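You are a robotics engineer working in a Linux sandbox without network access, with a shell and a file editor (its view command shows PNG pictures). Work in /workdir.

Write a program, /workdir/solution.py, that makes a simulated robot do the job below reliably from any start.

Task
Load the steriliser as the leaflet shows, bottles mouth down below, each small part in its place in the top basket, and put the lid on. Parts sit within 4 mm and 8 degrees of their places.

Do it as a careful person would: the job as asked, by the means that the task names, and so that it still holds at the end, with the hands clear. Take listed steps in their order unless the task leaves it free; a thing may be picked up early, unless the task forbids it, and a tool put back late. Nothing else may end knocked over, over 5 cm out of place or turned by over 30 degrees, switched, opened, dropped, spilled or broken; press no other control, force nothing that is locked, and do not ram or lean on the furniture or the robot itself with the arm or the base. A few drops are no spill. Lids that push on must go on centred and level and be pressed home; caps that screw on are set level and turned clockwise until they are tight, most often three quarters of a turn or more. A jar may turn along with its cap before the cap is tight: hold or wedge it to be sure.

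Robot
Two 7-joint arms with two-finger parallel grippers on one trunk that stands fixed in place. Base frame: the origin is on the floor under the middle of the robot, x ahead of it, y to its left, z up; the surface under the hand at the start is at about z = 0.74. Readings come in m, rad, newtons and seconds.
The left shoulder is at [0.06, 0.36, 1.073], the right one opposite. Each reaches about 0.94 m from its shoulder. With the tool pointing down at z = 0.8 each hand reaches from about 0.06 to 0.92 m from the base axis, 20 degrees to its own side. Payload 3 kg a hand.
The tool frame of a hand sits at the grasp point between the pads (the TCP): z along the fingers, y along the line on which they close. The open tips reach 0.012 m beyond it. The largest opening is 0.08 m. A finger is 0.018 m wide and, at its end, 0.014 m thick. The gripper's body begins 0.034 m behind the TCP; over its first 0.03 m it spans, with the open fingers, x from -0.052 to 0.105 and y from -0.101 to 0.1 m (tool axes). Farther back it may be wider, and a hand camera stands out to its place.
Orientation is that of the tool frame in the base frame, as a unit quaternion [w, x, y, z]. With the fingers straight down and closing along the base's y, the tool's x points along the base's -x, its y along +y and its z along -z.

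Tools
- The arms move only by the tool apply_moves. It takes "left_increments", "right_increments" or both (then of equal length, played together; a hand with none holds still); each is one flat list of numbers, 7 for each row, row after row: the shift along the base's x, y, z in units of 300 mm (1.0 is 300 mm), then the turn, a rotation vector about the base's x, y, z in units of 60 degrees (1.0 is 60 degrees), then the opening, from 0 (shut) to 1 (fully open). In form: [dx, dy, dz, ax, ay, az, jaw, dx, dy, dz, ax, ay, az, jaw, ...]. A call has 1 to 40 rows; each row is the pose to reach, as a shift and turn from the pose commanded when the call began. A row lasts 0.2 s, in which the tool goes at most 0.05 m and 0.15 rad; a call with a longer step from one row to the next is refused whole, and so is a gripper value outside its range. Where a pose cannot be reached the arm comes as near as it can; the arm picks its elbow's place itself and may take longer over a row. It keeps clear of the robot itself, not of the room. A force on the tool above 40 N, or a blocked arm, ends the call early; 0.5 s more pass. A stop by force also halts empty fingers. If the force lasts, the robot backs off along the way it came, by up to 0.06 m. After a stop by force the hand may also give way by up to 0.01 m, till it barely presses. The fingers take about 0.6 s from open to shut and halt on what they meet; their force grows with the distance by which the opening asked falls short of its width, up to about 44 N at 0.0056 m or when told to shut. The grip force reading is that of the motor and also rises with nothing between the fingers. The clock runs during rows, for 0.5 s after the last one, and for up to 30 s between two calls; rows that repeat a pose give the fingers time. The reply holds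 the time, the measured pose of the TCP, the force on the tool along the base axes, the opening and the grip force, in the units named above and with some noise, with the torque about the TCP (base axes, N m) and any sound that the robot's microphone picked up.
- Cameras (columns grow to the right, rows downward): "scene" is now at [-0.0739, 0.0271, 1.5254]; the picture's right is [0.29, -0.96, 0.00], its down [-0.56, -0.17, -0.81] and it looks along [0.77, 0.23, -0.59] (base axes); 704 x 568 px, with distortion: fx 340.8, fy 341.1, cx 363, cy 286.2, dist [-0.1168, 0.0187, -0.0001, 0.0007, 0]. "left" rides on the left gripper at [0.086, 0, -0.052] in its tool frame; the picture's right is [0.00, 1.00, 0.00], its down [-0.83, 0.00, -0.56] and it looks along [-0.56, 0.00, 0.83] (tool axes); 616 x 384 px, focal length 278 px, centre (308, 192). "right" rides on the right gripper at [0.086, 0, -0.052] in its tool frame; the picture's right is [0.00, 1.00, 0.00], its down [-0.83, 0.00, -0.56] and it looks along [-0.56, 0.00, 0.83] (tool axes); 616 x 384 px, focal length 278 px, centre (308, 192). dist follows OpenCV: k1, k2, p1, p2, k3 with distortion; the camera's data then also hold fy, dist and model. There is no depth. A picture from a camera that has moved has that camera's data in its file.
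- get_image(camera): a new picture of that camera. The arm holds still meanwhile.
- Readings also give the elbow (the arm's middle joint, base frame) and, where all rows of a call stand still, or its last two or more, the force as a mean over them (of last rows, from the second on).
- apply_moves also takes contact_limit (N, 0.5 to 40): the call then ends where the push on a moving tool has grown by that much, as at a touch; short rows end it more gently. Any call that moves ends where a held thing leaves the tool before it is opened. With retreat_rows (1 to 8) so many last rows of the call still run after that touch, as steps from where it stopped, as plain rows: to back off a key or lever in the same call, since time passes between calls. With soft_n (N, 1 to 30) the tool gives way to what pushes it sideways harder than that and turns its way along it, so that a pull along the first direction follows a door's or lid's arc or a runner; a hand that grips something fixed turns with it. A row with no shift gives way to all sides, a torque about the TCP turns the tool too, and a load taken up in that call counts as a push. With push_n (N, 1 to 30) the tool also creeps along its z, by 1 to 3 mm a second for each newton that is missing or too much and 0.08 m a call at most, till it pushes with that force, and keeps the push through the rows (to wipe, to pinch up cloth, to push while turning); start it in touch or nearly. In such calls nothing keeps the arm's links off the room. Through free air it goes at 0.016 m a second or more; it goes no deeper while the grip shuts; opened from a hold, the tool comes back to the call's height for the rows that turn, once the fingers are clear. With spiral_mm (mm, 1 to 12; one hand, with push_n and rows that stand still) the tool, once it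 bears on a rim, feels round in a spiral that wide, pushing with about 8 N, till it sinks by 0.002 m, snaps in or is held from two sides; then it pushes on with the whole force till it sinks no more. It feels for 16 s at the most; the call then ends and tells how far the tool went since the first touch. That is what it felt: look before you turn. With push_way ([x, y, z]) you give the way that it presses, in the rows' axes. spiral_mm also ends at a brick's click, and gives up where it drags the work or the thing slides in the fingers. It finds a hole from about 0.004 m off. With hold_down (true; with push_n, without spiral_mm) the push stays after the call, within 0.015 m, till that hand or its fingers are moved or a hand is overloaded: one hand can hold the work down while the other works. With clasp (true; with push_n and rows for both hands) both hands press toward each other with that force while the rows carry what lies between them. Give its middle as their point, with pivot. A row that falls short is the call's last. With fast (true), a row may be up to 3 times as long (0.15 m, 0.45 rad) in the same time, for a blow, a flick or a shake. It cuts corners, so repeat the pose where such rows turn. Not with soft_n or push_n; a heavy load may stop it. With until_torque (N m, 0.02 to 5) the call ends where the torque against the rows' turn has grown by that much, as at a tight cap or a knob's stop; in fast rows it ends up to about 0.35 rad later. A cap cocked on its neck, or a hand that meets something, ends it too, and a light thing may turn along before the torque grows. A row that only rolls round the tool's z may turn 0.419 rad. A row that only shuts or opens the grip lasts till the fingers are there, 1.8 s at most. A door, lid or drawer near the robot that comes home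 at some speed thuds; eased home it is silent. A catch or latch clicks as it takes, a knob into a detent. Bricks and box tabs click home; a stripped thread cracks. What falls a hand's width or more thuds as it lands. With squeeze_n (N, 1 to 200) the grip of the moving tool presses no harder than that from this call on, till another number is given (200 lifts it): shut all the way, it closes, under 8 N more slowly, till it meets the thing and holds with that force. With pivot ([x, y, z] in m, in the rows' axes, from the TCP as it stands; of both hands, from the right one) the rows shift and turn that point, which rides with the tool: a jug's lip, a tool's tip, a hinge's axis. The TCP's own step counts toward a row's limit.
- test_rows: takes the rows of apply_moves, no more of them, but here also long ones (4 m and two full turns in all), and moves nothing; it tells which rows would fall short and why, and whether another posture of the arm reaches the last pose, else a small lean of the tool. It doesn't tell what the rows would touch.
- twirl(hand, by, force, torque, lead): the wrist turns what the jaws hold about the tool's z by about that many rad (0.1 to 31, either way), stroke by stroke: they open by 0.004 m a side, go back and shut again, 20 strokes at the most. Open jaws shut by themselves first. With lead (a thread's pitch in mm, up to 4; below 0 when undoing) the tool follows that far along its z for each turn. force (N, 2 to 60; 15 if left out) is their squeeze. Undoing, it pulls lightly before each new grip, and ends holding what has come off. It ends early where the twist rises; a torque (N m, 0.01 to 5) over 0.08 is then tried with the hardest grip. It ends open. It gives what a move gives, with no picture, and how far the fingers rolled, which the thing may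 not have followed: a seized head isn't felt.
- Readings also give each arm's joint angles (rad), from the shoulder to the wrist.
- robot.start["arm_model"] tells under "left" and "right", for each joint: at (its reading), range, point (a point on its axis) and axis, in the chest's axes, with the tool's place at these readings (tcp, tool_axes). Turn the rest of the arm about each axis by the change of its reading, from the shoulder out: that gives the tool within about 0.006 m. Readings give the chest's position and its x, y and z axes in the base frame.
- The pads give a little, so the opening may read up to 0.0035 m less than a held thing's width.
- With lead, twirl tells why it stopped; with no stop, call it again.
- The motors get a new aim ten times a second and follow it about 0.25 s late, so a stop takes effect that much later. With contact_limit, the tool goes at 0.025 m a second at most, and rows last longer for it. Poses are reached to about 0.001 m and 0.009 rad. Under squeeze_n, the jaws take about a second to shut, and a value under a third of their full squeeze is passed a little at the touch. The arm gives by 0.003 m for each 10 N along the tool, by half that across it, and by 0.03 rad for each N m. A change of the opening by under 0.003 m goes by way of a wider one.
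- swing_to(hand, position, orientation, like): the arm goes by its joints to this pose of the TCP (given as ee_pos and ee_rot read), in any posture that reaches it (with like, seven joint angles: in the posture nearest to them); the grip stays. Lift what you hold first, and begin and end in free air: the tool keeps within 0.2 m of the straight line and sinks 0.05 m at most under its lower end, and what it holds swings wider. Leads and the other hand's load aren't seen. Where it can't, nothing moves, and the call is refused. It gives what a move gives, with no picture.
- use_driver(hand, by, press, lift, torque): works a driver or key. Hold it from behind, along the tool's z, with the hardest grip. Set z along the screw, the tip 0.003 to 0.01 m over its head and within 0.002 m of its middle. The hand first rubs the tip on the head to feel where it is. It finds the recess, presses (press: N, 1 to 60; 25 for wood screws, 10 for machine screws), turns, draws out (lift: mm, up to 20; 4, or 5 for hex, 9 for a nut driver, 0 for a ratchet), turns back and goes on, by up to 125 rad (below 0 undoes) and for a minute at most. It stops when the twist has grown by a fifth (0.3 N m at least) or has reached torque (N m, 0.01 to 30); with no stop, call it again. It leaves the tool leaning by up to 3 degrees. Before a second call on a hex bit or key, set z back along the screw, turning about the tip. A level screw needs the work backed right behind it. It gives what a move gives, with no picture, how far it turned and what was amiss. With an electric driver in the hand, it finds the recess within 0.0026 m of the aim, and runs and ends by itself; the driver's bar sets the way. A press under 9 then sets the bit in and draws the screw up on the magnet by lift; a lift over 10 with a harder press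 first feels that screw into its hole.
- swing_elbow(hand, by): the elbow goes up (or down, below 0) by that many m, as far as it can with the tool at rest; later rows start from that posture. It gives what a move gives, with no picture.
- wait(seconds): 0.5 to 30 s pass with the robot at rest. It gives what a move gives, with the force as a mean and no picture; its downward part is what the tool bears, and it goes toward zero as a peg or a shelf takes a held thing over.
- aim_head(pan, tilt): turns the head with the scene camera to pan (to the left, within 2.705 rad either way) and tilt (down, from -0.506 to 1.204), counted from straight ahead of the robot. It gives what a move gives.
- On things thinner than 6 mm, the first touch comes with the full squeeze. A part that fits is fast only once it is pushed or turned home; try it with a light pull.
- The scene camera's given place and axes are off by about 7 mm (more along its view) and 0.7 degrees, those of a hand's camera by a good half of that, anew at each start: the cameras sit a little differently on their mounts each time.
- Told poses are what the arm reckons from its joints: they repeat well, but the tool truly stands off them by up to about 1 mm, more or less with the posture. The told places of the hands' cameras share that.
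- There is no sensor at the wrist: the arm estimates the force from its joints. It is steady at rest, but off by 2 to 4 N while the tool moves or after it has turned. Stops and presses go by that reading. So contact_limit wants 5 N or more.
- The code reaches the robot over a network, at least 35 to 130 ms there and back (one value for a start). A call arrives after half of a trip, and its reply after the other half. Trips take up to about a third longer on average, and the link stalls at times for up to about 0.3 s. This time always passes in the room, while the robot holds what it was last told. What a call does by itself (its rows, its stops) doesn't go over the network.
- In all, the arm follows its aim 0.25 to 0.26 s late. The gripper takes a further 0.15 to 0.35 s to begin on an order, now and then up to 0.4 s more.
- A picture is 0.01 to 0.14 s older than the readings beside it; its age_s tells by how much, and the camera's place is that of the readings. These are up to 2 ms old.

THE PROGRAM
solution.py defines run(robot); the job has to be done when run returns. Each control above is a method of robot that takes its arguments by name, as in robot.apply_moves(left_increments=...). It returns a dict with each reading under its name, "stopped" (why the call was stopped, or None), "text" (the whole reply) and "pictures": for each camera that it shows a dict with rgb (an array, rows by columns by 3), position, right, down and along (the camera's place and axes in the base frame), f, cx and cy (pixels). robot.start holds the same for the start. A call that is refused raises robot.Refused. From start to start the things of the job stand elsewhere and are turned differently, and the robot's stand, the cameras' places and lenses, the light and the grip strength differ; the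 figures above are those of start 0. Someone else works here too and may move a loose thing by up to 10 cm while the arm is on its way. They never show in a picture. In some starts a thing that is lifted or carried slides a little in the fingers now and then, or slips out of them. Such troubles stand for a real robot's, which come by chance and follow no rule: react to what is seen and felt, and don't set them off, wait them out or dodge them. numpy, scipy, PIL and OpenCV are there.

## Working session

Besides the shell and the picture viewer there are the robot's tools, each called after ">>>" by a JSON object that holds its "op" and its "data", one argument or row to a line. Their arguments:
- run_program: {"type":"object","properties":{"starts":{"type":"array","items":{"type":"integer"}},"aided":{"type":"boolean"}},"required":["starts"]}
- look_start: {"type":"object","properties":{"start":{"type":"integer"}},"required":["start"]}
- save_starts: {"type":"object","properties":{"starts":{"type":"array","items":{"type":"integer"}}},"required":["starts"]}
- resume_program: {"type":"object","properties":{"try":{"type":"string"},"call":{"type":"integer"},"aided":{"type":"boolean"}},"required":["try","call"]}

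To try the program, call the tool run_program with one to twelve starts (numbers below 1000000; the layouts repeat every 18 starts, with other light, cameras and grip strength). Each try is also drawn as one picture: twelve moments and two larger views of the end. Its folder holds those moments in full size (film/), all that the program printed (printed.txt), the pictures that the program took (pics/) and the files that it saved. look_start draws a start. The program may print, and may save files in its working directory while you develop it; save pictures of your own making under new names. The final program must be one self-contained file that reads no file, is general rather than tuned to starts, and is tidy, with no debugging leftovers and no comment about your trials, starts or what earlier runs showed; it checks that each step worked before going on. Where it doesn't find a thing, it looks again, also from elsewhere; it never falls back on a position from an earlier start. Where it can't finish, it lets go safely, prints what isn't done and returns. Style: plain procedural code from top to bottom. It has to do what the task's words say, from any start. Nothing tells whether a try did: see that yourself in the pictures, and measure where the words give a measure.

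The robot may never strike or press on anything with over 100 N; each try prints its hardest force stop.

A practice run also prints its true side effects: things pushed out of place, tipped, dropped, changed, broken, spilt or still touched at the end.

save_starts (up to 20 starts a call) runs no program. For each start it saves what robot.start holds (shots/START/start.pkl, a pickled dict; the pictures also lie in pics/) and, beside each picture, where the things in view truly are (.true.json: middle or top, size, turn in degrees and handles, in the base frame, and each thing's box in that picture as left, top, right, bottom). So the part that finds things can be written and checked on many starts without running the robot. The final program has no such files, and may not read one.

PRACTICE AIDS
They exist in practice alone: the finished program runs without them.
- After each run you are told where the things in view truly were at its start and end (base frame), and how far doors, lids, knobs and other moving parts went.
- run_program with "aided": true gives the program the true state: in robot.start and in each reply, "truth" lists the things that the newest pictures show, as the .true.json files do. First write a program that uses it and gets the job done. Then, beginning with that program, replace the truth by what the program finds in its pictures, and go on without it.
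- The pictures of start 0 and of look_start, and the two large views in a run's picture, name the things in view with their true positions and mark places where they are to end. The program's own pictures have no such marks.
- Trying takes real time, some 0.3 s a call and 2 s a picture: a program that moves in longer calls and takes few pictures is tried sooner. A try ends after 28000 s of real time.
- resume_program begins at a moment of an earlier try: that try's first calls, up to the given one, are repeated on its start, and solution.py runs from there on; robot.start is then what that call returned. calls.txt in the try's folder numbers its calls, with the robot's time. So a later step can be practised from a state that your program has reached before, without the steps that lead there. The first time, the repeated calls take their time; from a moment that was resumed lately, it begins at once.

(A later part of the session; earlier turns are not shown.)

```bash
cd /workdir && cat src/a_shapes.py src/b_hand.py
```

```text
"""Loads the steriliser in the leaflet's order: bottles, basket, rings, teats, soothers, hoods, lid.

Lengths are in millimetres and angles in degrees. A hand's pose is (x, y, z, yaw, tilt): its fingers always close
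along a level line, and the tilt leans the hand about that line. Things are found by fitting their known shapes
to the pictures of the hand cameras.
"""
from itertools import product
from types import SimpleNamespace

import cv2
import numpy as np
from scipy.spatial.transform import Rotation

TABLE = 740.0
UP = np.array([0.0, 0.0, 1.0])


class Upset(Exception):
    """A step went wrong, but may work after a new look."""


class GiveUp(Exception):
    """The job cannot be finished; the message says why."""


# --------------------------------------------------------------------------------------------------------------- shapes

def turn(axes, angles):
    return Rotation.from_euler(axes, angles, degrees=True).as_matrix()


def unit(vectors):
    return vectors / np.maximum(np.linalg.norm(vectors, axis=-1, keepdims=True), 1e-9)


def wrap(angle, period=360):
    return (angle + period / 2) % period - period / 2


def mirrored(u, v):
    return sorted({(a * u, b * v) for a in (-1, 1) for b in (-1, 1)})


def circuit(core, radius, spacing):
    """Points round the rectangle with half sides `core`, and the outward direction at each."""
    corners = np.array([(1, 1), (-1, 1), (-1, -1), (1, -1)]) * core
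    spine, angles = [], []
    for quarter, (a, b) in enumerate(zip(corners, np.roll(corners, -1, 0))):
        arc, side = int(1.6 * radius / spacing) + 3, int(np.linalg.norm(b - a) / spacing)
        spine += [a] * arc + list(np.linspace(a, b, side, endpoint=False))
        angles += list(quarter + np.arange(arc) / arc) + [quarter + 1] * side
    angles = np.array(angles) * np.pi / 2
    return np.array(spine), np.c_[np.cos(angles), np.sin(angles)]


def solid(colour, profile, at=(0, 0), core=(0, 0), creases=()):
    """A closed profile of (radius, height) corners swept round a point, or round the rectangle `core`.

    `creases` numbers the corners that show as an edge even where both of their sides are in view.
    """
    corners, core = np.array(profile, float), np.array(core, float)
    pieces = [np.linspace(a, b, int(np.linalg.norm(b - a) / 2.5) + 1, endpoint=False)
              for a, b in zip(corners, np.roll(corners, -1, 0))]
    nodes = np.concatenate(pieces)
    step = np.roll(nodes, -1, 0) - nodes
    normal = unit(step[:, ::-1] * (1, -1))
    convex = ((np.roll(normal, 1, 0) * step).sum(1) < -1e-6) & (nodes[:, 0] > 0)
    crease = np.isin(np.arange(len(nodes)), np.cumsum([0] + [len(piece) for piece in pieces])[list(creases)])
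    radius = corners[:, 0].max()
    low, high = np.r_[at - core - radius, corners[:, 1].min()], np.r_[at + core + radius, corners[:, 1].max()]

    section = np.zeros((int(4 * (high[2] - low[2])) + 2, int(4 * radius) + 3), np.uint8)
    cv2.fillPoly(section, [np.round(4 * (corners - (0, low[2]))).astype(np.int32)], 1)

    spine, out = circuit(core, radius, 2)
    hoops = [np.c_[at + spine + r * out, np.full(len(out), z)] for r, z in nodes if r > 0]
    flat = np.mgrid[-core[0]:core[0] + 1:2, -core[1]:core[1] + 1:2].reshape(2, -1).T + at
    faces = [np.c_[flat, np.full(len(flat), z)] for r, z in corners if r == 0]

    spine, out = circuit(core, radius, 3)
    return SimpleNamespace(colour=colour, at=np.array(at), core=core, nodes=nodes, step=step, normal=normal,
                           convex=convex, crease=crease, spine=spine + at, out=out, low=low, high=high,
                           section=section > 0, skin=np.concatenate(hoops + faces))


def pegs(colour, profile, places, creases=()):
    return [solid(colour, profile, at, creases=creases) for at in places]


TRAY = (118, 73)
SHAPES = {
    'mat': [solid('blue', [(0, 0), (12, 0), (14, 3), (13.5, 9.5), (0, 4)], core=(135.5, 150)),
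            *pegs(None, [(0, 4), (10.6, 4), (10.6, 26), (5, 46), (0, 46)], [(u, 128) for u in (-108, -36, 36, 108)]),
            *pegs(None, [(8, 4), (10, 4), (10, 31), (8, 31)], [(-108, -128), (-36, -128)])],
    'leaflet': [solid('white', [(0, -3), (1, -3), (1, 0), (0, 0)], at=(0, 148), core=(209, 148))],
    'base': [solid('white', [(0, 0), (20.5, 0), (22, 2), (22, 150.5), (22, 156), (19, 156), (19, 150.5), (19, 45.5),
                             (0, 45.5)], core=TRAY, creases=[3, 6]),
             *pegs('green', [(0, 45.5), (11.6, 45.5), (11.6, 67), (5.5, 90), (0, 90)], mirrored(72, 40))],
    'basket': [solid('green', [(0, 0), (15, 0), (18, 5.5), (22, 5.5), (22, 30), (19, 30), (19, 7), (15, 3.6),
                               (0, 3.6)], core=TRAY, creases=[4, 5]),
               solid('white', [(0, 3.6), (9, 3.6), (9, 48), (10.65, 48), (10.65, 54), (0, 54)]),
               *pegs('white', [(0, 3.6), (16.3, 3.6), (16.3, 11), (11.5, 17.8), (0, 17.8)], mirrored(104, 56), [3]),
               *pegs('tan', [(0, 3.6), (6.5, 3.6), (6.5, 8.8), (3.9, 13.8), (0, 13.8)], mirrored(52, 56)),
               *pegs('tan', [(0, 3.6), (10.3, 3.6), (10.3, 17.8), (8.4, 29.5), (0, 29.5)],
                     mirrored(52, 0) + mirrored(0, 56), [3]),
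               *pegs('pink', [(8.2, 3.6), (9.7, 3.6), (9.7, 31), (8.2, 31)], mirrored(104, 0))],
    'lid': [solid('white', [(19, 5.4), (22, 5.4), (22, 9.5), (19, 9.5)], core=TRAY),
            solid('clear', [(0, 0), (18, 0), (20, 36), (17, 39.5), (0, 39.5)], core=TRAY),
            solid('green', [(0, 39.5), (15.7, 39.5), (15, 48), (15, 56), (17.2, 58.5), (17.2, 62.8), (0, 62.8)])],
    'bottle': [solid('white', [(0, 0), (16.4, 0), (17, 15), (22.5, 27), (24, 33), (24, 97), (22.8, 99.2), (20.5, 100),
                               (0, 100)], creases=[6]),
               solid('orange', [(0, 34), (24.1, 34), (24.1, 46), (0, 46)], creases=[2])],
    'ring': [solid('orange', [(17, 0), (20.9, 0), (21, 11.2), (18.6, 12), (18.6, 19.2), (17.8, 20.2), (11.6, 20.2),
                              (11.6, 16.5), (17, 16.5)], creases=[6])],
    'teat': [solid('tan', [(0, 0), (14.8, 0), (15.8, 1.2), (15.6, 2.8), (11.6, 2.8), (11.4, 13.7), (8.1, 19), (5.4, 23),
                           (5.1, 28), (5.7, 33), (4.2, 36.8), (0, 38.2)])],
    'soother': [solid('pink', [(0, 26), (17.1, 26), (17.8, 27), (17.8, 29), (17, 30), (8.4, 30), (8.3, 40.4),
                               (6.4, 41.7), (0, 41.8)]),
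                solid('tan', [(0, 0.7), (3.6, 2.3), (6, 6), (6.2, 10), (4.5, 16), (4.5, 26), (0, 26)])],
    'hood': [solid('white', [(0, 0), (20.65, 0), (20, 20), (17.7, 32), (15.6, 38), (12.6, 41), (0, 42.5)])],
}
PARTS = {'bottle': 4, 'ring': 4, 'teat': 4, 'soother': 2, 'hood': 4}    # the round things, and how many there are
SKINS = {kind: np.concatenate([s.skin for s in solids]) for kind, solids in SHAPES.items()}
HEIGHTS = {kind: points[:, 2].max() for kind, points in SKINS.items()}


def new_thing(kind, pos, rot, lost=False):
    """`pos` is its foot, `on` what it was put on, `hand` the hand that holds it; a `lost` thing must be sought."""
    return SimpleNamespace(kind=kind, pos=np.array(pos, float), rot=rot, on=None, hand=None, lost=lost)


def heading(thing):
    return np.degrees(np.arctan2(thing.rot[1, 0], thing.rot[0, 0]))


def lean(thing):
    return np.degrees(np.arccos(np.clip(thing.rot[2, 2], -1, 1)))


def middle(thing):
    return thing.pos + HEIGHTS[thing.kind] / 2 * thing.rot[:, 2]


def skin(thing):
    return thing.pos + SKINS[thing.kind] @ thing.rot.T


def pierced(shape, starts, ways, nearest):
    """Which rays, counted from `nearest` along their way, pass through the solid."""
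    safe = np.where(abs(ways) < 1e-6, 1e-6, ways)
    a, b = (shape.low - starts) / safe, (shape.high - starts) / safe
    enter, leave = np.maximum(np.minimum(a, b).max(1), nearest), np.maximum(a, b).min(1)
    hit = enter < leave
    if hit.any():
        along = np.linspace(enter[hit], leave[hit], int((leave - enter)[hit].max() / 2) + 3)
        points = starts[hit] + along[..., None] * ways[hit]
        radius = np.linalg.norm(np.maximum(abs(points[..., :2] - shape.at) - shape.core, 0), axis=-1)
        row = np.clip(4 * (points[..., 2] - shape.low[2]), 0, shape.section.shape[0] - 1).astype(int)
        column = np.minimum(4 * radius, shape.section.shape[1] - 1).astype(int)
        hit[hit] = shape.section[row, column].any(0)
    return hit


def solid_edges(shape, eye):
    """Points of the solid that show as edges from `eye`, their directions, and the surface normals there."""
    nodes, step, normal, spine, out = shape.nodes, shape.step, shape.normal, shape.spine, shape.out

    def swept(planar, outward):
        return np.c_[planar[:, :1] * outward, planar[:, 1]]

    radial = ((eye[:2] - spine) * out).sum(1)
    facing = normal[:, :1] * (radial - nodes[:, :1]) + normal[:, 1:] * (eye[2] - nodes[:, 1:])
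    front, front_before = facing > 0, np.roll(facing > 0, 1, 0)

    j, k = np.nonzero((front != front_before) & shape.convex[:, None] | front & front_before & shape.crease[:, None])
    rims = (np.c_[spine[k], np.zeros(len(k))] + swept(nodes[j], out[k]),
            np.c_[-out[k, 1], out[k, 0], np.zeros(len(k))], swept(normal[j] + normal[j - 1], out[k]))

    j, k = np.nonzero((front != np.roll(front, 1, 1)) & (normal[:, :1] > 0.05))
    share = (facing[j, k] / (facing[j, k] - facing[j, k - 1]))[:, None]
    between = unit(out[k] * (1 - share) + out[k - 1] * share)
    flanks = (np.c_[spine[k], np.zeros(len(k))] + swept(nodes[j] + step[j] / 2, between),
              swept(step[j], between), swept(normal[j], between))
    return [np.concatenate(pair) for pair in zip(rims, flanks)]


def hidden(points, eye, things):
    """Which points lie behind an opaque solid, as seen from `eye`."""
    ways, behind = unit(eye - points), np.zeros(len(points), bool)
    for thing in things:
        starts, local_ways = (points - thing.pos) @ thing.rot, ways @ thing.rot
        for shape in SHAPES[thing.kind]:
            if shape.colour != 'clear':
                behind |= pierced(shape, starts, local_ways, 2.0)
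    return behind


def outline(thing, eye, others=()):
    """A table, in the thing's frame, of those of its edge points that can be seen from `eye` past the others.

    `across` is square to the edge and to the line of sight; `border` marks where it leaves the solid's colour.
    """
    local_eye = (eye - thing.pos) @ thing.rot
    tables = []
    for shape in SHAPES[thing.kind]:
        if shape.colour in (None, 'clear'):
            continue
        points, directions, normals = solid_edges(shape, local_eye)
        sight = unit(local_eye - points)
        across = unit(np.cross(directions, sight))
        across *= np.sign((across * normals).sum(1, keepdims=True))
        table = np.zeros(len(points), [('point', float, 3), ('across', float, 3), ('normal', float, 3),
                                       ('border', bool), ('colour', 'U6')])
        table['point'], table['across'], table['normal'], table['colour'] = points, across, unit(normals), shape.colour
        table['border'] = ~pierced(shape, points + 1.2 * across, sight, -np.inf)
        tables.append(table)
    table = np.concatenate(tables)
    lifted = table['point'] + 0.3 * table['normal'] + 0.6 * table['across']
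    return table[~hidden(thing.pos + lifted @ thing.rot.T, eye, [thing, *others])]


# ------------------------------------------------------------------------------------------------------------ the hands

SIDES = {'left': 1, 'right': -1}
SHOULDERS = {hand: np.array([60.0, 360 * side, 1073]) for hand, side in SIDES.items()}
YAW_RANGE = {'left': (-195, 100), 'right': (-100, 195)}    # counted from the line between shoulder and hand
UPPER_ARM, FOREARM = 327.0, 393.0
USUAL_JOINTS = [0, -0.2, 0, 2.3, 0, 1.05, 0]
WIDEST = 80.0
CAMERA, SIGHT = np.array([86, 0, -52]), np.array([-0.64, 0, 0.77])    # in the tool's frame; a sight past the fingers


def tool_axes(poses):
    poses = np.asarray(poses, float)
    return turn('yz', poses[..., [4, 3]]) * (-1, 1, -1)


def hexahedron(bottom, top):
    """The corners of a block that runs between two (x0, x1, y0, y1, z) rectangles."""
    return np.array([[[(x, y, face[4]) for y in face[2:4]] for x in face[:2]] for face in (bottom, top)], float)


def surface(block, spacing):
    """Points on the faces of a block."""
    for axis in range(3):
        a, b = block.take(0, axis), block.take(1, axis)
        block = np.linspace(a, b, int(np.linalg.norm(b - a, axis=-1).max() / spacing) + 2, axis=axis)
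    inner = np.zeros(block.shape[:3], bool)
    inner[1:-1, 1:-1, 1:-1] = True
    return block[~inner]


def fingers(opening):
    tip = hexahedron((-9, 9, 0, 14, 11.5), (-9, 9, 0, 14, -6))
    link = hexahedron((-9, 9, 7, 14, -6), (-10.5, 10.5, 16, 27, -28))
    return [(block + (0, opening / 2, 0)) * (1, side, 1) for block in (tip, link) for side in (-1, 1)]


# Palm, the box behind it, camera, camera arm and wrist, each a few millimetres larger than it is.
HAND_BODY = np.concatenate([
    surface(hexahedron((-22, 22, -106, 106, -31), (-33, 33, -106, 106, -115)), 7),
    surface(hexahedron((-56, -25, -20, 20, -41), (-56, -25, -20, 20, -85)), 7),
    surface(hexahedron((72, 98, -19, 19, -45), (90, 116, -19, 19, -75)), 7),
    surface(hexahedron((60, 100, -10, 10, -66), (25, 60, -10, 10, -100)), 7),
    [(50 * np.cos(a), 50 * np.sin(a), z) for a in np.arange(20) * np.pi / 10 for z in range(-295, -100, 20)]])


def hand_points(opening):
    return np.concatenate([HAND_BODY] + [surface(block, 5) for block in fingers(opening)])


def square_to(vectors, axes):
    """The direction of what is left of each vector without its part along the axis."""
    return unit(vectors - axes * (vectors * axes).sum(-1, keepdims=True))


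def wrists(hand, poses, back=None):
    """Where the wrist joint is for each pose. The forearm runs `back` from there, by default to the shoulder."""
    along = tool_axes(poses)[..., 2]
    flange = poses[:, :3] - 207 * along
    return flange + 88 * square_to(SHOULDERS[hand] - flange if back is None else back, along)


def forearms(hand, poses):
    """The direction from the wrist back to the elbow, which the arm keeps up and a little outward."""
    arm = SHOULDERS[hand] - wrists(hand, poses)
    length = np.linalg.norm(arm, axis=1, keepdims=True)
    corner = np.arccos(np.clip((FOREARM ** 2 + length ** 2 - UPPER_ARM ** 2) / (2 * FOREARM * length), -1, 1)) + 0.21
    return np.cos(corner) * unit(arm) + np.sin(corner) * square_to(UP + (0, 0.1 * SIDES[hand], 0), unit(arm))


def wrist_housing(hand, poses):
    """Points under the housing of the wrist joint, which juts out toward the robot's middle."""
    along, back = tool_axes(poses)[..., 2], forearms(hand, poses)
    axes = np.stack([SIDES[hand] * unit(np.cross(back, along)), square_to(back, along)], axis=1)
    spread = np.array(list(product(range(-40, 126, 15), range(-40, 41, 20))))
    return wrists(hand, poses, back)[:, None] + spread @ axes - 62 * UP


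def strain(hand, poses, closest=280):
    """How far the wrist is inside the arm's reach; below zero where a pose cannot be taken."""
    length = np.linalg.norm(wrists(hand, poses) - SHOULDERS[hand], axis=1)
    yaw = poses[:, 3] - np.degrees(np.arctan2(poses[:, 1] - SHOULDERS[hand][1], poses[:, 0] - SHOULDERS[hand][0]))
    return np.min([UPPER_ARM + FOREARM - 12 - length, length - closest,
                   yaw - YAW_RANGE[hand][0], YAW_RANGE[hand][1] - yaw], axis=0)


def wrist_bend(hand, poses):
    """The sine of the angle by which the hand droops from the forearm. The joints wind up where it nears zero."""
    level = unit(np.cross(UP, wrists(hand, poses) - SHOULDERS[hand]))
    return (np.cross(tool_axes(poses)[..., 2], forearms(hand, poses)) * level).sum(1)
```

```bash
cd /workdir && cat src/c_vision.py
```

```text
# --------------------------------------------------------------------------------------------------------------- vision

# Each colour is a stretch in the plane (log red/green, log blue/green), from pale to deep.
COLOURS = {'white': ((0, 0), (-0.04, 0.03)), 'green': ((-0.2, -0.09), (-0.55, -0.24)),
           'blue': ((-0.3, 0.25), (-0.95, 0.52)), 'pink': ((0.28, 0.11), (0.7, 0.28)),
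           'orange': ((0.42, -0.35), (0.58, -1.0)), 'tan': ((0.16, -0.25), (0.26, -0.6))}

# How freely a fit may shift (x, y, z) and turn (x, y, z) a thing.
ON_TABLE = np.array([20, 20, 0, 0, 0, 10.0])
STANDING = np.array([10, 10, 0.7, 0.3, 0.3, 5.0])
LOOSE = np.array([10, 10, 4, 8, 8, 8.0])
IN_FINGERS = np.array([1.5, 0.8, 5, 1.5, 2, 2.0])
MOUNT_ERROR = np.array([4, 4, 4, 0.5, 0.5, 0.5])

# How a thing may have turned in the fingers: sideways, about the line between the pads, and about the upright.
PART_SLIPS = np.array(list(product([0], range(-24, 25, 4), [0])))
TRAY_SLIPS = np.array(list(product(np.arange(-4.5, 5, 1.5), range(-6, 7, 2), range(-4, 5))))

SEEN, SURE = 0.48, 0.68    # evidence from which a thing counts as seen, and from which no better fit is sought


def chroma(rgb):
    logs = np.log(rgb + 6)
    return logs[..., [0, 2]] - logs[..., 1:2]


def colour_cast(rgb):
    """The tint that the camera and the light give to grey things."""
    tints = chroma(cv2.blur(rgb.astype(np.float32), (5, 5)))[rgb.min(2) > 70]
    cast = np.zeros(2)
    for radius in (0.2, 0.15, 0.1):
        cast = np.median(tints[np.linalg.norm(tints - cast, axis=1) < radius], axis=0)
    return cast


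def edge_directions(smooth):
    """For each pixel a complex number: twice the angle of the edge through it, and up to 1 long if it is distinct."""
    slope = cv2.Sobel(smooth, -1, 1, 0) + 1j * cv2.Sobel(smooth, -1, 0, 1)
    square = (slope ** 2).sum(2)
    real, imaginary, power = (cv2.GaussianBlur(layer.astype(np.float32), (0, 0), 0.8)
                              for layer in (square.real, square.imag, (abs(slope) ** 2).sum(2)))
    return (real + 1j * imaginary) / (power + 3 * np.quantile(power, 0.25))


def new_picture(job, hand, shot, tool, opening):
    smooth = cv2.GaussianBlur(shot['rgb'].astype(np.float32), (0, 0), 0.7)
    tints = (chroma(smooth) - job.cast[hand]).astype(np.float32)
    mismatch = {}
    for colour, ends in COLOURS.items():
        pale, deep = np.array(ends, np.float32)
        share = np.clip((tints - pale) @ (deep - pale) / ((deep - pale) ** 2).sum(), 0, 1)
        mismatch[colour] = np.linalg.norm(tints - pale - share[..., None] * (deep - pale), axis=-1)
    axes = Rotation.from_matrix(np.array([shot['right'], shot['down'], shot['along']]).T).as_matrix()
    return SimpleNamespace(hand=hand, smooth=smooth, light=np.log(smooth.mean(2) + 6), mismatch=mismatch,
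                           grain=edge_directions(smooth), told=(1000 * np.array(shot['position']), axes),
                           f=shot['f'], centre=np.array([shot['cx'], shot['cy']]), tool=tool, opening=opening)


def aim(job, picture):
    """Sets the picture's viewpoint by the camera's true mount, and marks what the fingers leave free."""
    (position, axes), mount = picture.told, job.mount[picture.hand]
    picture.eye = position + axes @ mount[:3]
    picture.axes = axes @ Rotation.from_rotvec(mount[3:], degrees=True).as_matrix()
    free = np.zeros(picture.smooth.shape[:2], np.uint8)
    free[3:-3, 3:-3] = 1
    for block in fingers(picture.opening):
        corners = project(picture, picture.tool[0] + block.reshape(-1, 3) @ picture.tool[1].T)
        hull = cv2.convexHull(corners.astype(np.int32))
        cv2.fillConvexPoly(free, hull, 0)
        cv2.polylines(free, [hull], True, 0, 7)
    picture.free = free > 0
    return picture


def project(picture, points):
    seen = (points - picture.eye) @ picture.axes
    return picture.f * seen[..., :2] / np.maximum(seen[..., 2:], 1) + picture.centre


def pixel(image, spots):
    columns = np.clip(spots[..., 0] + 0.5, 0, image.shape[1] - 1).astype(np.int32)
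    rows = np.clip(spots[..., 1] + 0.5, 0, image.shape[0] - 1).astype(np.int32)
    return image[rows, columns]


def contrast(picture, colour, inner, outer):
    """From 0 to 1: how clearly the inner spots have the colour and the outer spots do not."""
    inside, outside = pixel(picture.mismatch[colour], inner), pixel(picture.mismatch[colour], outer)
    shading = np.minimum(abs(pixel(picture.light, inner) - pixel(picture.light, outer)) / 0.25, 0.6)
    return np.exp(-(inside / 0.25) ** 2) * np.clip((outside - inside) / 0.1 + shading, 0, 1)


def visible_edges(job, thing, picture):
    edges = outline(thing, picture.eye, [other for other in job.things if other is not thing and not other.lost])
    return edges[pixel(picture.free, project(picture, thing.pos + edges['point'] @ thing.rot.T))]


def match(thing, pictures, edges, shifts, blur):
    """For each shift of the thing, from 0 to 1: how well the colours along its outline agree with the pictures."""
    totals, counts = {}, {}
    for picture, table in zip(pictures, edges):
        for colour in np.unique(table['colour'][table['border']]):
            rows = table[table['border'] & (table['colour'] == colour)]
            rows = rows[::len(rows) // 60 + 1]
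            points = thing.pos + rows['point'] @ thing.rot.T + shifts[:, None]
            across = blur * rows['across'] @ thing.rot.T
            inner, outer = project(picture, points - across), project(picture, points + across)
            seen = pixel(picture.free, outer) & pixel(picture.free, inner)
            totals[colour] = totals.get(colour, 0) + (seen * contrast(picture, colour, inner, outer)).sum(1)
            counts[colour] = counts.get(colour, 0) + seen.sum(1)
    weights = {colour: np.minimum(count, 15) for colour, count in counts.items()}
    score = sum(weights[colour] * totals[colour] / (counts[colour] + 4) for colour in counts)
    return score / (sum(weights.values()) + 1e-6) + np.zeros(len(shifts))


def alignment(thing, pictures, edges, shifts):
    """For each shift of the thing, up to 1: how much of its outline lies along edges of the pictures."""
    total, count = np.zeros(len(shifts)), 4
    for picture, table in zip(pictures, edges):
        rows = table[::len(table) // 150 + 1]
        points = thing.pos + rows['point'] @ thing.rot.T
        normals = unit(project(picture, points + rows['across'] @ thing.rot.T) - project(picture, points)) @ (1, -1j)
        spots = project(picture, points + shifts[:, None])
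        seen = pixel(picture.free, spots)
        total += (seen * (pixel(picture.grain, spots) * normals ** 2).real).sum(1)
        count += seen.sum(1)
    return total / count


def evidence(job, thing, pictures):
    """Up to 1: how well the thing shows, by its edges and its colours, where it is believed to be."""
    edges, tints = [visible_edges(job, thing, picture) for picture in pictures], [0]
    for picture, table in zip(pictures, edges):
        for colour in COLOURS:
            rows = table[table['border'] & (table['colour'] == colour)]
            inner = project(picture, thing.pos + (rows['point'] - 1.5 * rows['across']) @ thing.rot.T)
            tints += list(np.exp(-(pixel(picture.mismatch[colour], inner) / 0.25) ** 2))
    return alignment(thing, pictures, edges, np.zeros((1, 3)))[0] * min(np.mean(tints) / 0.55, 1)


def in_view(job, thing, pictures):
    enough = 70 if thing.kind in PARTS else 250
    return sum(len(visible_edges(job, thing, picture)) for picture in pictures) > enough


def grid(half, step, axes=((1, 0, 0), (0, 1, 0))):
    ticks = step * np.arange(-(half // step), half // step + 1)
    return np.array(list(product(ticks, ticks)), float) @ np.array(axes, float)


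def best_shifts(starts, pictures, shifts, blur):
    """Each starting pose at the shift where it suits the pictures best, as (score, thing), the best first."""
    found = []
    for start in starts:
        edges = [outline(start, picture.eye) for picture in pictures]
        scores = match(start, pictures, edges, shifts, blur)
        if blur < 4:
            scores = (scores + alignment(start, pictures, edges, shifts)) / 2
        found.append((scores.max(), new_thing(start.kind, start.pos + shifts[scores.argmax()], start.rot)))
    return sorted(found, key=lambda pair: -pair[0])


def edge_offsets(picture, edges, spots, normals, reach):
    """How many pixels along its normal the picture's edge lies from each spot; NaN where there is none."""
    ticks = np.arange(-reach - 1, reach + 1.01, 0.25)
    line = spots[:, None] + normals[:, None] * ticks[:, None]
    sideways = normals[:, None, ::-1] * (1, -1)
    profile = sum(cv2.remap(picture.smooth, (line + side * sideways).astype(np.float32), None, cv2.INTER_LINEAR)
                  for side in (-1, 0, 1)) / 3
    change = profile[:, 4:] - profile[:, :-4]
    strength = np.linalg.norm(change - 0.5 * change.mean(-1, keepdims=True), axis=-1)
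    before, here, after, ticks, line = strength[:, :-2], strength[:, 1:-1], strength[:, 2:], ticks[3:-3], line[:, 3:-3]
    merit = np.sqrt(here) * (here >= before) * (here > after) * (here > 3) * np.exp(-0.5 * (ticks / reach) ** 2)
    for colour in np.unique(edges['colour'][edges['border']]):
        rows = edges['border'] & (edges['colour'] == colour)
        gap = 1.5 * normals[rows, None]
        merit[rows] *= 0.4 + contrast(picture, colour, line[rows] - gap, line[rows] + gap)
    best = np.arange(len(spots)), merit.argmax(1)
    fraction = (before[best] - after[best]) / np.minimum(before[best] - 2 * here[best] + after[best], -1e-6) / 8
    return np.where(merit[best] > 0, ticks[best[1]] + fraction, np.nan)


def edge_equations(thing, picture, edges, reach):
    """The measured edge points, their offsets, the offsets' change for a shift of the point, and their noise."""
    points = thing.pos + edges['point'] @ thing.rot.T
    spots = project(picture, points)
    normals = unit(project(picture, points + 0.1 * edges['across'] @ thing.rot.T) - spots)
    offsets = edge_offsets(picture, edges, spots, normals, reach)
    scale = picture.f / ((points - picture.eye) @ picture.axes[:, 2])
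    slopes = np.c_[normals, -(normals * (spots - picture.centre)).sum(1) / picture.f] @ picture.axes.T * scale[:, None]
    found = np.isfinite(offsets)
    return points[found], offsets[found], slopes[found], np.hypot(0.3, 0.25 * scale[found])


def twist_slopes(points, slopes, pivot, axes):
    return np.c_[slopes @ axes, np.radians(np.cross(points - pivot, slopes)) @ axes]


def fit(job, things, pictures, freedom, reaches=(4, 2.5, 2), frame=None, calibrate=False):
    """Moves the things, and with `calibrate` the camera's mount, until their edges lie on those of the pictures.

    `frame` is the pivot and the axes that `freedom` refers to; by default each thing's foot and the room's axes.
    """
    hand = pictures[0].hand
    edges = [[visible_edges(job, thing, picture) for picture in pictures] for thing in things]
    starts = [(thing.pos, thing.rot, *(frame or (thing.pos, np.eye(3)))) for thing in things]
    give = np.r_[np.tile(freedom, len(things)), MOUNT_ERROR * calibrate]
    mount, state = job.mount[hand], np.zeros(len(give))
    for reach in reaches:
        blocks = []
        for (n, thing), (m, picture) in product(enumerate(things), enumerate(pictures)):
            if len(edges[n][m]):
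                points, offsets, slopes, noise = edge_equations(thing, picture, edges[n][m], reach)
                block = np.zeros((len(points), len(give)))
                block[:, 6 * n:6 * n + 6] = twist_slopes(points, slopes, *starts[n][2:])
                block[:, -6:] = -twist_slopes(points, slopes, picture.eye, picture.axes)
                blocks.append((block * give, offsets, noise, 1 / (noise * np.sqrt(1 + len(points) / 40))))
        if not blocks:
            return
        matrix, offsets, noise, trust = (np.concatenate(column) for column in zip(*blocks))
        step = np.zeros(len(give))
        for width in (reach / 2, reach / 4, reach / 5, reach / 6):
            weights = trust ** 2 / (1 + ((offsets - matrix @ step) / np.hypot(width, noise)) ** 2) ** 2
            weighted = matrix.T * weights
            step = np.linalg.solve(weighted @ matrix + np.eye(len(give)), weighted @ offsets - state)
        state += step
        changes = (state * give).reshape(-1, 6)
        for thing, change, (pos, rot, pivot, axes) in zip(things, changes, starts):
            spin = axes @ change[3:]
            if thing.kind in PARTS:
                spin -= rot[:, 2] * (spin @ rot[:, 2])
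            spin = Rotation.from_rotvec(spin, degrees=True).as_matrix()
            relocate(job, thing, pivot + spin @ (pos - pivot) + axes @ change[:3], spin @ rot)
        if calibrate:
            job.mount[hand] = mount + changes[-1]
            for picture in pictures:
                aim(job, picture)


def relocate(job, thing, pos, rot):
    """Changes where the thing is believed to be, along with all that rests on it."""
    spin = rot @ thing.rot.T
    for other in job.things:
        if other.on is thing:
            relocate(job, other, pos + spin @ (other.pos - thing.pos), spin @ other.rot)
    thing.pos, thing.rot = pos, rot


def fit_best(job, thing, guesses, pictures, freedom, reaches, frame=None):
    """Fits the thing from each guess and leaves it at the best of the fits, whose evidence it returns."""
    fits = []
    for guess in guesses:
        relocate(job, thing, guess.pos, guess.rot)
        fit(job, [thing], pictures, freedom, reaches, frame)
        fits.append((evidence(job, thing, pictures), thing.pos, thing.rot))
    score, pos, rot = max(fits, key=lambda found: found[0])
    relocate(job, thing, pos, rot)
    return score


def track(job, thing, pictures, freedom):
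    """Refits a thing near where it is believed to be, standing or in the fingers. Tells whether it shows there."""
    before, frame, small = new_thing(thing.kind, thing.pos, thing.rot), None, thing.kind in PARTS
    searches = [(SURE, [before], grid(14, 2))]
    if thing.hand:    # it may have slid down between the pads; a small part's turn is rare, and easily imagined
        pivot, across = job.tool[thing.hand][0], job.tool[thing.hand][1][:, 1]
        frame, enough = (pivot, np.c_[np.cross(across, UP), across, UP]), SEEN if small else 1
        spins = Rotation.from_rotvec((PART_SLIPS if small else TRAY_SLIPS) @ frame[1].T, degrees=True).as_matrix()
        turned = [new_thing(thing.kind, pivot + spin @ (before.pos - pivot), spin @ before.rot) for spin in spins]
        searches = [(SURE, [before], np.outer(np.arange(-14, 15), UP)), (enough, turned, grid(9, 1, frame[1].T[::2]))]
    score = fit_best(job, thing, [before], pictures, freedom, (4, 2.5, 2), frame)
    for enough, starts, shifts in searches:
        if score < enough:
            nearest = thing.pos, thing.rot
            guesses = [guess for _, guess in best_shifts(starts, pictures, shifts, 2)[:4]] + [before]
            farther = fit_best(job, thing, guesses, pictures, freedom, (4, 2.5, 2), frame)
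            if farther > score + (0.1 if small else 0.02):
                score = farther
            else:
                relocate(job, thing, *nearest)
    if score < SEEN:
        relocate(job, thing, before.pos, before.rot)
    return score >= SEEN
```

```bash
cd /workdir && cat src/d_motion.py src/e_find.py
```

```text
# ------------------------------------------------------------------------------------------------------------ clearance

MAP_CORNER, MAP_SIZE, CELL = np.array([100.0, -900.0]), (520, 900), 2.0
WALL_X = 1035
SILL_X, SILL_Z = 800, 1090    # the window sill overhangs the table behind the steriliser and to its left


def disc(radius):
    return cv2.getStructuringElement(cv2.MORPH_ELLIPSE, (2 * round(radius / CELL) + 1,) * 2)


def relief(things):
    """The height of these things over each cell of the table."""
    heights = np.full(MAP_SIZE, TABLE, np.float32)
    for thing in things:
        points = skin(thing)
        np.maximum.at(heights, cells(points), points[:, 2].astype(np.float32))
    return heights


def height_map(job, margin, target=None):
    """The height of whatever stands within `margin` of each cell. The thing to be picked gets no margin."""
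    heights = relief(thing for thing in job.things if thing.hand is None and thing is not target)
    return np.maximum(cv2.dilate(heights, disc(margin)), relief([target] if target else []))


def cells(points):
    return tuple(np.clip((points[..., i] - MAP_CORNER[i]) / CELL, 0, MAP_SIZE[i] - 1).astype(np.int32) for i in (0, 1))


def in_room(hand, poses, points):
    """Where these points of the tool, and the underside of the wrist joint, are at each pose."""
    placed = poses[:, None, :3] + points @ tool_axes(poses).transpose(0, 2, 1)
    return np.concatenate([placed, wrist_housing(hand, poses)], axis=1)


def gaps(hand, poses, points, heights):
    """How far the tool could sink from each pose before it touched something."""
    placed = in_room(hand, poses, points)
    return (placed[..., 2] - heights[cells(placed)]).min(1)


def attainable(job, hand, poses, closest=280):
    """Which poses the arm can take without meeting the wall or the window sill."""
    placed = in_room(hand, poses, HAND_BODY[::3])
    x, y, z = placed.transpose(2, 0, 1)
    blocked = (x > WALL_X) | (x > SILL_X) & (z > SILL_Z) & (y > job.sill_end)
    return (strain(hand, poses, closest) >= 0) & ~blocked.any(1)


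def load_points(job, hand):
    """Points of the thing in this hand, in the tool's frame."""
    if job.held[hand] is None:
        return np.zeros((0, 3))
    thing, pos, rot = job.held[hand]
    points = SKINS[thing.kind]
    return pos + points[np.unique(np.round(points / 7), axis=0, return_index=True)[1]] @ rot.T


def subdivide(corners, length, angle):
    """Poses along the straight legs between the corners, at most `length` and `angle` apart."""
    legs = [corners[:1]]
    for a, b in zip(corners, corners[1:]):
        count = int(max(np.linalg.norm(b[:3] - a[:3]) / length, np.linalg.norm(b[3:5] - a[3:5]) / angle)) + 1
        legs.append(np.linspace(a, b, count + 1)[1:])
    return np.concatenate(legs)


def taut(heights):
    """The indices at which a string drawn over these heights rests on them."""
    rests = []
    for i, z in enumerate(heights):
        while len(rests) > 1 and ((heights[rests[-1]] - heights[rests[-2]]) * (i - rests[-2])
                                  <= (z - heights[rests[-2]]) * (rests[-1] - rests[-2])):
            rests.pop()
        rests.append(i)
    return rests


def route(job, hand, goal, opening):
    """Poses that lead up, over whatever is in the way, and down to the goal; None if there is no such way."""
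    start = job.pose[hand]
    points = np.concatenate([hand_points(opening), hand_points(job.width[hand]), load_points(job, hand)])
    for margin in (14, 4):
        heights = height_map(job, margin)
        for x in (np.inf, 720, 600, 480):
            corners = np.array([start, start, goal, goal])
            corners[1:3, 0] = np.minimum(corners[1:3, 0], x)
            path = subdivide(corners, 8, 3)
            needed = path[:, 2] - gaps(hand, path, points, heights) + 4 + margin
            needed[[0, -1]] = np.maximum(needed[[0, -1]], (start[2], goal[2]))
            rests = taut(needed)
            path[:, 2] = np.interp(np.arange(len(path)), rests, needed[rests])
            if attainable(job, hand, path[1:], closest=240).all():
                return np.concatenate([path, [goal]])
    return None


# --------------------------------------------------------------------------------------------------------------- moving

PARKED = {'left': np.array([500.0, 450, 1070, 0, 5]), 'right': np.array([500.0, -400, 1070, 0, 5])}


def take_readings(job, reply):
    for hand in SHOULDERS:
        axes = Rotation.from_quat(np.roll(reply[hand + '_ee_rot'], -1)).as_matrix()
        job.tool[hand] = pos, axes = 1000 * np.array(reply[hand + '_ee_pos']), axes
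        job.width[hand], job.joints[hand] = 1000 * reply[hand + '_grip_width'], reply[hand + '_joint angles']
        if job.held[hand] is not None:
            thing, offset, rot = job.held[hand]
            relocate(job, thing, pos + axes @ offset, axes @ rot)


def adopt_reading(job, hand):
    """Takes the measured pose for the commanded one, as the robot does after a stop."""
    job.commanded[hand] = pos, axes = job.tool[hand]
    yaw = np.degrees(np.arctan2(-axes[0, 1], axes[1, 1]))
    yaw = job.pose[hand][3] + wrap(yaw - job.pose[hand][3])
    job.pose[hand] = np.r_[pos, yaw, np.degrees(np.arctan2(axes[2, 0], -axes[2, 2]))]


def thinned(path):
    """As few of the poses as keep to the path's corners and to the longest step of a row."""
    keep = [0]
    for i in range(2, len(path)):
        step, chord = path[i] - path[keep[-1]], np.linspace(path[keep[-1]], path[i], i - keep[-1] + 1)
        bend = np.linalg.norm(np.cross(path[keep[-1]:i, :3] - chord[0, :3], unit(step[:3])), axis=1).max()
        if np.linalg.norm(step[:3]) > 44 or np.linalg.norm(step[3:5]) > 7.5 or bend > 2:
            keep.append(i - 1)
    return path[keep + [-1]]


def move(job, hand, poses, opening=None, **options):
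    """Runs the hand through the poses and sets its opening from the second on. Tells whether it got to the end."""
    poses = np.array(poses, float)
    first = subdivide(np.array([job.pose[hand], poses[0]]), 35, 6)[1:]
    rest = thinned(subdivide(poses, 15, 3))[1:] if len(poses) > 1 else poses[:0]
    path = np.concatenate([first, poses[:1], rest, poses[-1:]])
    jaws = np.full(len(path), job.jaw[hand])
    if opening is not None:
        jaws[len(first):] = np.clip(opening, 0, WIDEST)
    while len(path):
        count = min(40, 1 + int((np.cumsum(np.linalg.norm(np.diff(path[:, 3:], axis=0), axis=1)) < 160).sum()))
        part, axes = path[:count], tool_axes(path[:count])
        pos, rot = job.commanded[hand]
        rows = np.c_[(part[:, :3] - pos) / 300, Rotation.from_matrix(axes @ rot.T).as_rotvec(degrees=True) / 60,
                     jaws[:count] / WIDEST]
        reply = job.robot.apply_moves(**{hand + '_increments': rows.ravel().tolist()}, **options)
        take_readings(job, reply)
        job.jaw[hand] = jaws[count - 1]
        short = np.linalg.norm(job.tool[hand][0] - part[-1, :3]) > 6 or abs(job.tool[hand][1] - axes[-1]).max() > 0.05
        if reply['stopped'] or short:
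            job.pose[hand] = part[np.linalg.norm(part[:, :3] - job.tool[hand][0], axis=1).argmin()]
            adopt_reading(job, hand)
            return False
        job.pose[hand], job.commanded[hand] = part[-1], (part[-1, :3], axes[-1])
        path, jaws = path[count:], jaws[count:]
    return True


def set_jaws(job, hand, opening, **options):
    job.jaw[hand] = float(np.clip(opening, 0, WIDEST))
    rows = [0, 0, 0, 0, 0, 0, job.jaw[hand] / WIDEST] * 2
    reply = job.robot.apply_moves(**{hand + '_increments': rows}, **options)
    take_readings(job, reply)
    if reply['stopped']:
        adopt_reading(job, hand)


def unwind(job, hand):
    """If the arm's joints have wound up, takes it into free air and swings it back to its usual posture."""
    joints = job.joints[hand]
    if max(abs(joints[0]), abs(joints[2])) < 1.5 and abs(joints[4]) < 2 and joints[5] > -0.2:
        return
    path = route(job, hand, PARKED[hand], job.width[hand])
    if path is not None:
        move(job, hand, path)
    orientation = np.roll(Rotation.from_matrix(tool_axes(PARKED[hand])).as_quat(), 1)
    take_readings(job, job.robot.swing_to(hand=hand, position=(PARKED[hand][:3] / 1000).tolist(),
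                                          orientation=orientation.tolist(), like=USUAL_JOINTS))
    job.pose[hand] = PARKED[hand]
    adopt_reading(job, hand)


def travel(job, hand, goal, opening):
    """Takes the empty hand to the goal, and tells whether it got there."""
    unwind(job, hand)
    path = route(job, hand, goal, opening)
    return path is not None and move(job, hand, path, opening)


def raised(pose, height):
    return pose + (0, 0, height, 0, 0)


def photograph(job, hand):
    shot = job.robot.get_image(camera=hand)['pictures'][hand]
    return aim(job, new_picture(job, hand, shot, job.tool[hand], job.width[hand]))


def park(job, hand):
    if np.linalg.norm(job.pose[hand] - PARKED[hand]) > 20:
        travel(job, hand, PARKED[hand], WIDEST)


def make_room(job, hand):
    park(job, 'left' if hand == 'right' else 'right')


def view(job, hand, target, yaw):
    """A picture of the target from above, with the empty hand at about this yaw; None if it cannot get there."""
    changes = np.array(list(product((0, -20, 20, -45, 45), (0, 12, -12, -24, 24), (0, -40, 40, 80))), float)
    yaws, tilts, distances = (changes[np.argsort(abs(changes) @ (1, 1.5, 0.3), kind='stable')] + (yaw, 6, 320)).T
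    poses = np.c_[np.zeros((len(yaws), 3)), yaws, tilts]
    poses[:, :3] = target - distances[:, None] * (tool_axes(poses) @ SIGHT) - tool_axes(poses) @ CAMERA
    free = attainable(job, hand, poses) & (gaps(hand, poses, hand_points(WIDEST), height_map(job, 50)) > 30)
    for pose in poses[free & (poses[:, 2] > 960) & (wrist_bend(hand, poses) > 0.3)][:3]:
        if travel(job, hand, pose, WIDEST):
            return photograph(job, hand)
    return None


def views(job, hand, plan):
    """The pictures of those (target, yaw) pairs that the hand can get to."""
    make_room(job, hand)
    pictures = [view(job, hand, target, yaw) for target, yaw in plan]
    return [picture for picture in pictures if picture is not None]


# -------------------------------------------------------------------------------------------------------------- finding

# Stretches of the table to look over, one after the other, for a thing that is not where it was last.
AREAS = np.array([(x, y, TABLE) for x in (400, 660, 840) for y in (-330, -110, 170, 470)], float)


def known(job, kind):
    return [thing for thing in job.things if thing.kind == kind]


def find_large(job, thing, pictures, centre):
    """Looks for the mat, the base, the basket or the lid: flat on the table, or on top of what it belongs on."""
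    searches = [(np.r_[centre[:2], TABLE] + grid(200, 200), ON_TABLE, None)]
    for seat in seats(job, thing.kind) if thing.kind in SEATS else ():
        if not seat[0].lost:
            searches.append((seat_pos(seat) + np.outer((0, 12, 24), UP), LOOSE, seat[0]))
    before = thing.pos, thing.rot
    for (places, freedom, support), picture in product(searches, pictures):
        starts = [new_thing(thing.kind, place, turn('z', yaw)) for place in places for yaw in range(-180, 0, 6)]
        ranked = best_shifts(starts, [picture], grid(104, 8), 5)[:3]
        guesses = [guess for score, guess in ranked if score > max(0.3, 0.87 * ranked[0][0])]
        score = fit_best(job, thing, guesses, [picture], freedom, (14, 10, 7, 4, 2.5, 2)) if guesses else 0
        if score > SEEN - 0.05 and in_view(job, thing, [picture]):
            fit(job, [thing], pictures, freedom)
            thing.lost, thing.on = False, support
            return
    relocate(job, thing, *before)


def find_leaflet(job, pictures):
    """The leaflet leans behind the base, and only has to be kept clear of."""
    base = known(job, 'base')[0]
    starts = [new_thing('leaflet', (850, base.pos[1], TABLE + 3), turn('xz', (61, yaw))) for yaw in range(-105, -74, 3)]
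    shifts = grid(120, 6)
    scores = np.array([match(start, pictures, [visible_edges(job, start, picture) for picture in pictures], shifts, 5)
                       for start in starts])
    start, shift = np.unravel_index(scores.argmax(), scores.shape)
    job.things.append(new_thing('leaflet', starts[start].pos + shifts[shift], starts[start].rot))


def apart(job, part):
    """Whether the part is clear of all others that are accounted for."""
    return all(np.linalg.norm(middle(part) - middle(other)) > 20
               for other in job.things if other.kind in PARTS and other is not part and not other.lost)


def find_on_mat(job, kind, pictures):
    """Finds those parts of this kind that stand upright on the mat."""
    mat = known(job, 'mat')[0]
    starts = [new_thing(kind, mat.pos + shift + 4.2 * UP, mat.rot) for shift in grid(150, 50)]
    guesses = [guess for _, guess in best_shifts(starts, pictures, grid(25, 2.5), 2.5)[:20]]
    for part in known(job, kind):
        while part.lost and guesses:
            guess = guesses.pop(0)
            if apart(job, guess):
                part.lost = fit_best(job, part, [guess], pictures, ON_TABLE, (4, 2.5, 2)) < SEEN or not apart(job, part)
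                part.on = mat


def unexplained(job, picture, colour):
    """From 0 to 1 for each pixel: whether it stands out in this colour, which no known thing accounts for."""
    around = cv2.medianBlur(picture.smooth.astype(np.uint8), 71)
    standing_out = np.minimum(np.linalg.norm(np.log((picture.smooth + 6) / (around + 6.0)), axis=-1) / 0.8, 1)
    tint = np.exp(-(picture.mismatch[colour] / 0.2) ** 2) * standing_out * picture.free
    for thing in job.things:
        for shape in SHAPES[thing.kind]:
            if shape.colour == colour and not thing.lost:
                spots = np.clip(project(picture, thing.pos + shape.skin[::5] @ thing.rot.T), -3000, 3000)
                cv2.fillConvexPoly(tint, cv2.convexHull(spots.astype(np.int32)), 0)
    return cv2.GaussianBlur(tint, (0, 0), 2.5)


def sightings(job, kind, pictures, centre):
    """Points on the table, the mat or a tray over which the pictures show a blob of this kind's colour."""
    surfaces = relief(thing for thing in job.things if thing.kind not in PARTS and not thing.lost)
    surfaces = cv2.morphologyEx(cv2.dilate(surfaces, disc(2)), cv2.MORPH_OPEN, disc(22))
    spots = centre + grid(320, 6)
    spots[:, 2] = surfaces[cells(spots)]
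    circle = np.array([(np.cos(angle), np.sin(angle)) for angle in np.arange(8) * np.pi / 4])
    scores = np.zeros(len(spots))
    for colour in {shape.colour for shape in SHAPES[kind]}:
        blobs = 0
        for picture in pictures:
            tint, around = unexplained(job, picture, colour), (circle @ picture.axes[:, :2].T)[:, None]
            inner, outer = (pixel(tint, project(picture, spots + 20 * UP + radius * around)) for radius in (11, 38))
            blobs += np.maximum(inner.mean(0) - np.median(outer, axis=0), 0) / len(pictures)
        scores = np.maximum(scores, blobs)
    found = []
    while len(found) < 6 and scores.max() > 0.05:
        found.append(spots[scores.argmax()])
        scores[np.linalg.norm(spots - found[-1], axis=1) < 32] = 0
    return found


def find_part(job, part, pictures, centre):
    """Looks for a part that may have come to rest anywhere and any way up."""
    spins = [turn('zyz', (heading(part) - way, slant, way)) for slant in range(0, 181, 15)
             for way in np.linspace(0, 360, max(1, round(24 * np.sin(np.radians(slant)))), endpoint=False)]
    step = HEIGHTS[part.kind] / 30 + 1.5
    shifts = np.concatenate([grid(5 * step, step) + height * UP for height in (0, 8, 16)])
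    ground = cv2.dilate(relief(thing for thing in job.things if not thing.lost), disc(4))
    best = SURE - 0.05, part.pos, part.rot
    for spot in sightings(job, part.kind, pictures, centre):
        starts = [new_thing(part.kind, spot, rot) for rot in spins]
        for start in starts:
            start.pos = start.pos + spot - np.r_[middle(start)[:2], skin(start)[:, 2].min()]
        guesses = [guess for _, guess in best_shifts(starts, pictures, shifts, 3)[:10]]
        score, points = fit_best(job, part, guesses, pictures, LOOSE, (7, 5, 4, 2.5, 2)), skin(part)
        edges = [visible_edges(job, part, picture) for picture in pictures]
        score += np.clip(match(part, pictures, edges, np.zeros((1, 3)), 2)[0] - 0.55, 0, 0.1)
        resting = points[:, 2].min() > TABLE - 5 and (points[:, 2] - ground[cells(points)]).min() < 5
        if score > best[0] and resting and apart(job, part):
            best, part.lost, part.on = (score, part.pos, part.rot), False, None
        if best[0] > SURE + 0.1:
            break
    relocate(job, part, *best[1:])


def covered(job, thing):
    """Whether the basket or the lid is over the thing."""
    offsets = [(thing.pos - top.pos) @ top.rot for top in known(job, 'basket') + known(job, 'lid') if not top.lost]
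    return any(abs(u) < TRAY[0] + 20 and abs(v) < TRAY[1] + 20 and height < -10 for u, v, height in offsets)


def look_over(job, target):
    """Looks at the target from three sides, checks the things near it from the top down, and seeks the lost ones."""
    hand, side = ('left', -1) if target[1] > 0 else ('right', 1)
    pictures = views(job, hand, [(target, side * yaw) for yaw in (170, 60, -50)])
    for kinds, radius, find in ((('lid', 'basket', 'base', 'mat'), 250, find_large), (PARTS, 170, find_part)):
        things = [thing for kind in kinds for thing in known(job, kind) if pictures]
        for thing in things:
            near = np.linalg.norm((thing.pos - target)[:2]) < radius
            if near and not covered(job, thing) and in_view(job, thing, pictures):
                on_mat = thing.on and thing.on.kind == 'mat'
                freedom = ON_TABLE if thing.kind in ('mat', 'base') else STANDING if on_mat else LOOSE
                thing.lost = not track(job, thing, pictures, freedom) or thing.kind in PARTS and not apart(job, thing)
        for thing in reversed(things):
            if thing.lost:
                find(job, thing, pictures, target)


def take_stock(job):
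    """Seeks each lost thing where it was last, and then all over the table."""
    for thing in job.things:
        if thing.lost:
            areas = AREAS[np.argsort(np.linalg.norm((AREAS - thing.pos)[:, :2], axis=1))]
            for target in [np.r_[thing.pos[:2], min(thing.pos[2], TABLE + 100)], *areas]:
                look_over(job, target)
                if not thing.lost:
                    return take_stock(job)
            raise GiveUp(f'a {thing.kind} is nowhere to be seen')


def survey(job):
    """Finds all things, and from the same pictures how each camera sits on its hand."""
    pictures = {}
    for hand, pose in (('left', PARKED['left'] + (40, 0, 0, 0, 0)), ('right', PARKED['right'] + (40, 230, 0, 0, 0))):
        move(job, hand, [raised(job.pose[hand], max(0, 1050 - job.pose[hand][2])), pose], WIDEST)
        pictures[hand] = [photograph(job, hand)]
    sides = {'mat': ('right', -280), 'base': ('right', 0), 'basket': ('left', 400), 'lid': ('left', 400)}
    job.things = [new_thing(kind, (720, y, TABLE), np.eye(3), lost=True) for kind, (_, y) in sides.items()]
    for thing in job.things:
        find_large(job, thing, pictures[sides[thing.kind][0]], thing.pos)
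    take_stock(job)
    mat, base, basket, lid = job.things
    job.sill_end = mat.pos[1] + 200

    rim = base.pos + 80 * UP
    pictures['right'] += views(job, 'right', [(rim, 30), (mat.pos, -60), (mat.pos, 70), (mat.pos, 180)])
    pictures['left'] += views(job, 'left', [((lid.pos + basket.pos) / 2, -10), (basket.pos, 50), (basket.pos, -170),
                                            (rim, -70)])
    for hand, things in (('left', [basket, base]), ('right', [mat, base])):
        fit(job, things, pictures[hand], ON_TABLE, (12, 8, 5), calibrate=True)
        fit(job, things, pictures[hand], ON_TABLE, calibrate=True)
    fit(job, [lid], pictures['left'], ON_TABLE, (10, 6, 4, 2))
    find_leaflet(job, pictures['left'] + pictures['right'])

    parts = [new_thing(kind, mat.pos, mat.rot, lost=True) for kind, count in PARTS.items() for _ in range(count)]
    job.things += parts
    for kind in ('bottle', 'hood', 'ring', 'teat', 'soother'):
        find_on_mat(job, kind, pictures['right'])
    fit(job, [part for part in parts if not part.lost] + [base], pictures['right'], ON_TABLE, calibrate=True)
    take_stock(job)
```

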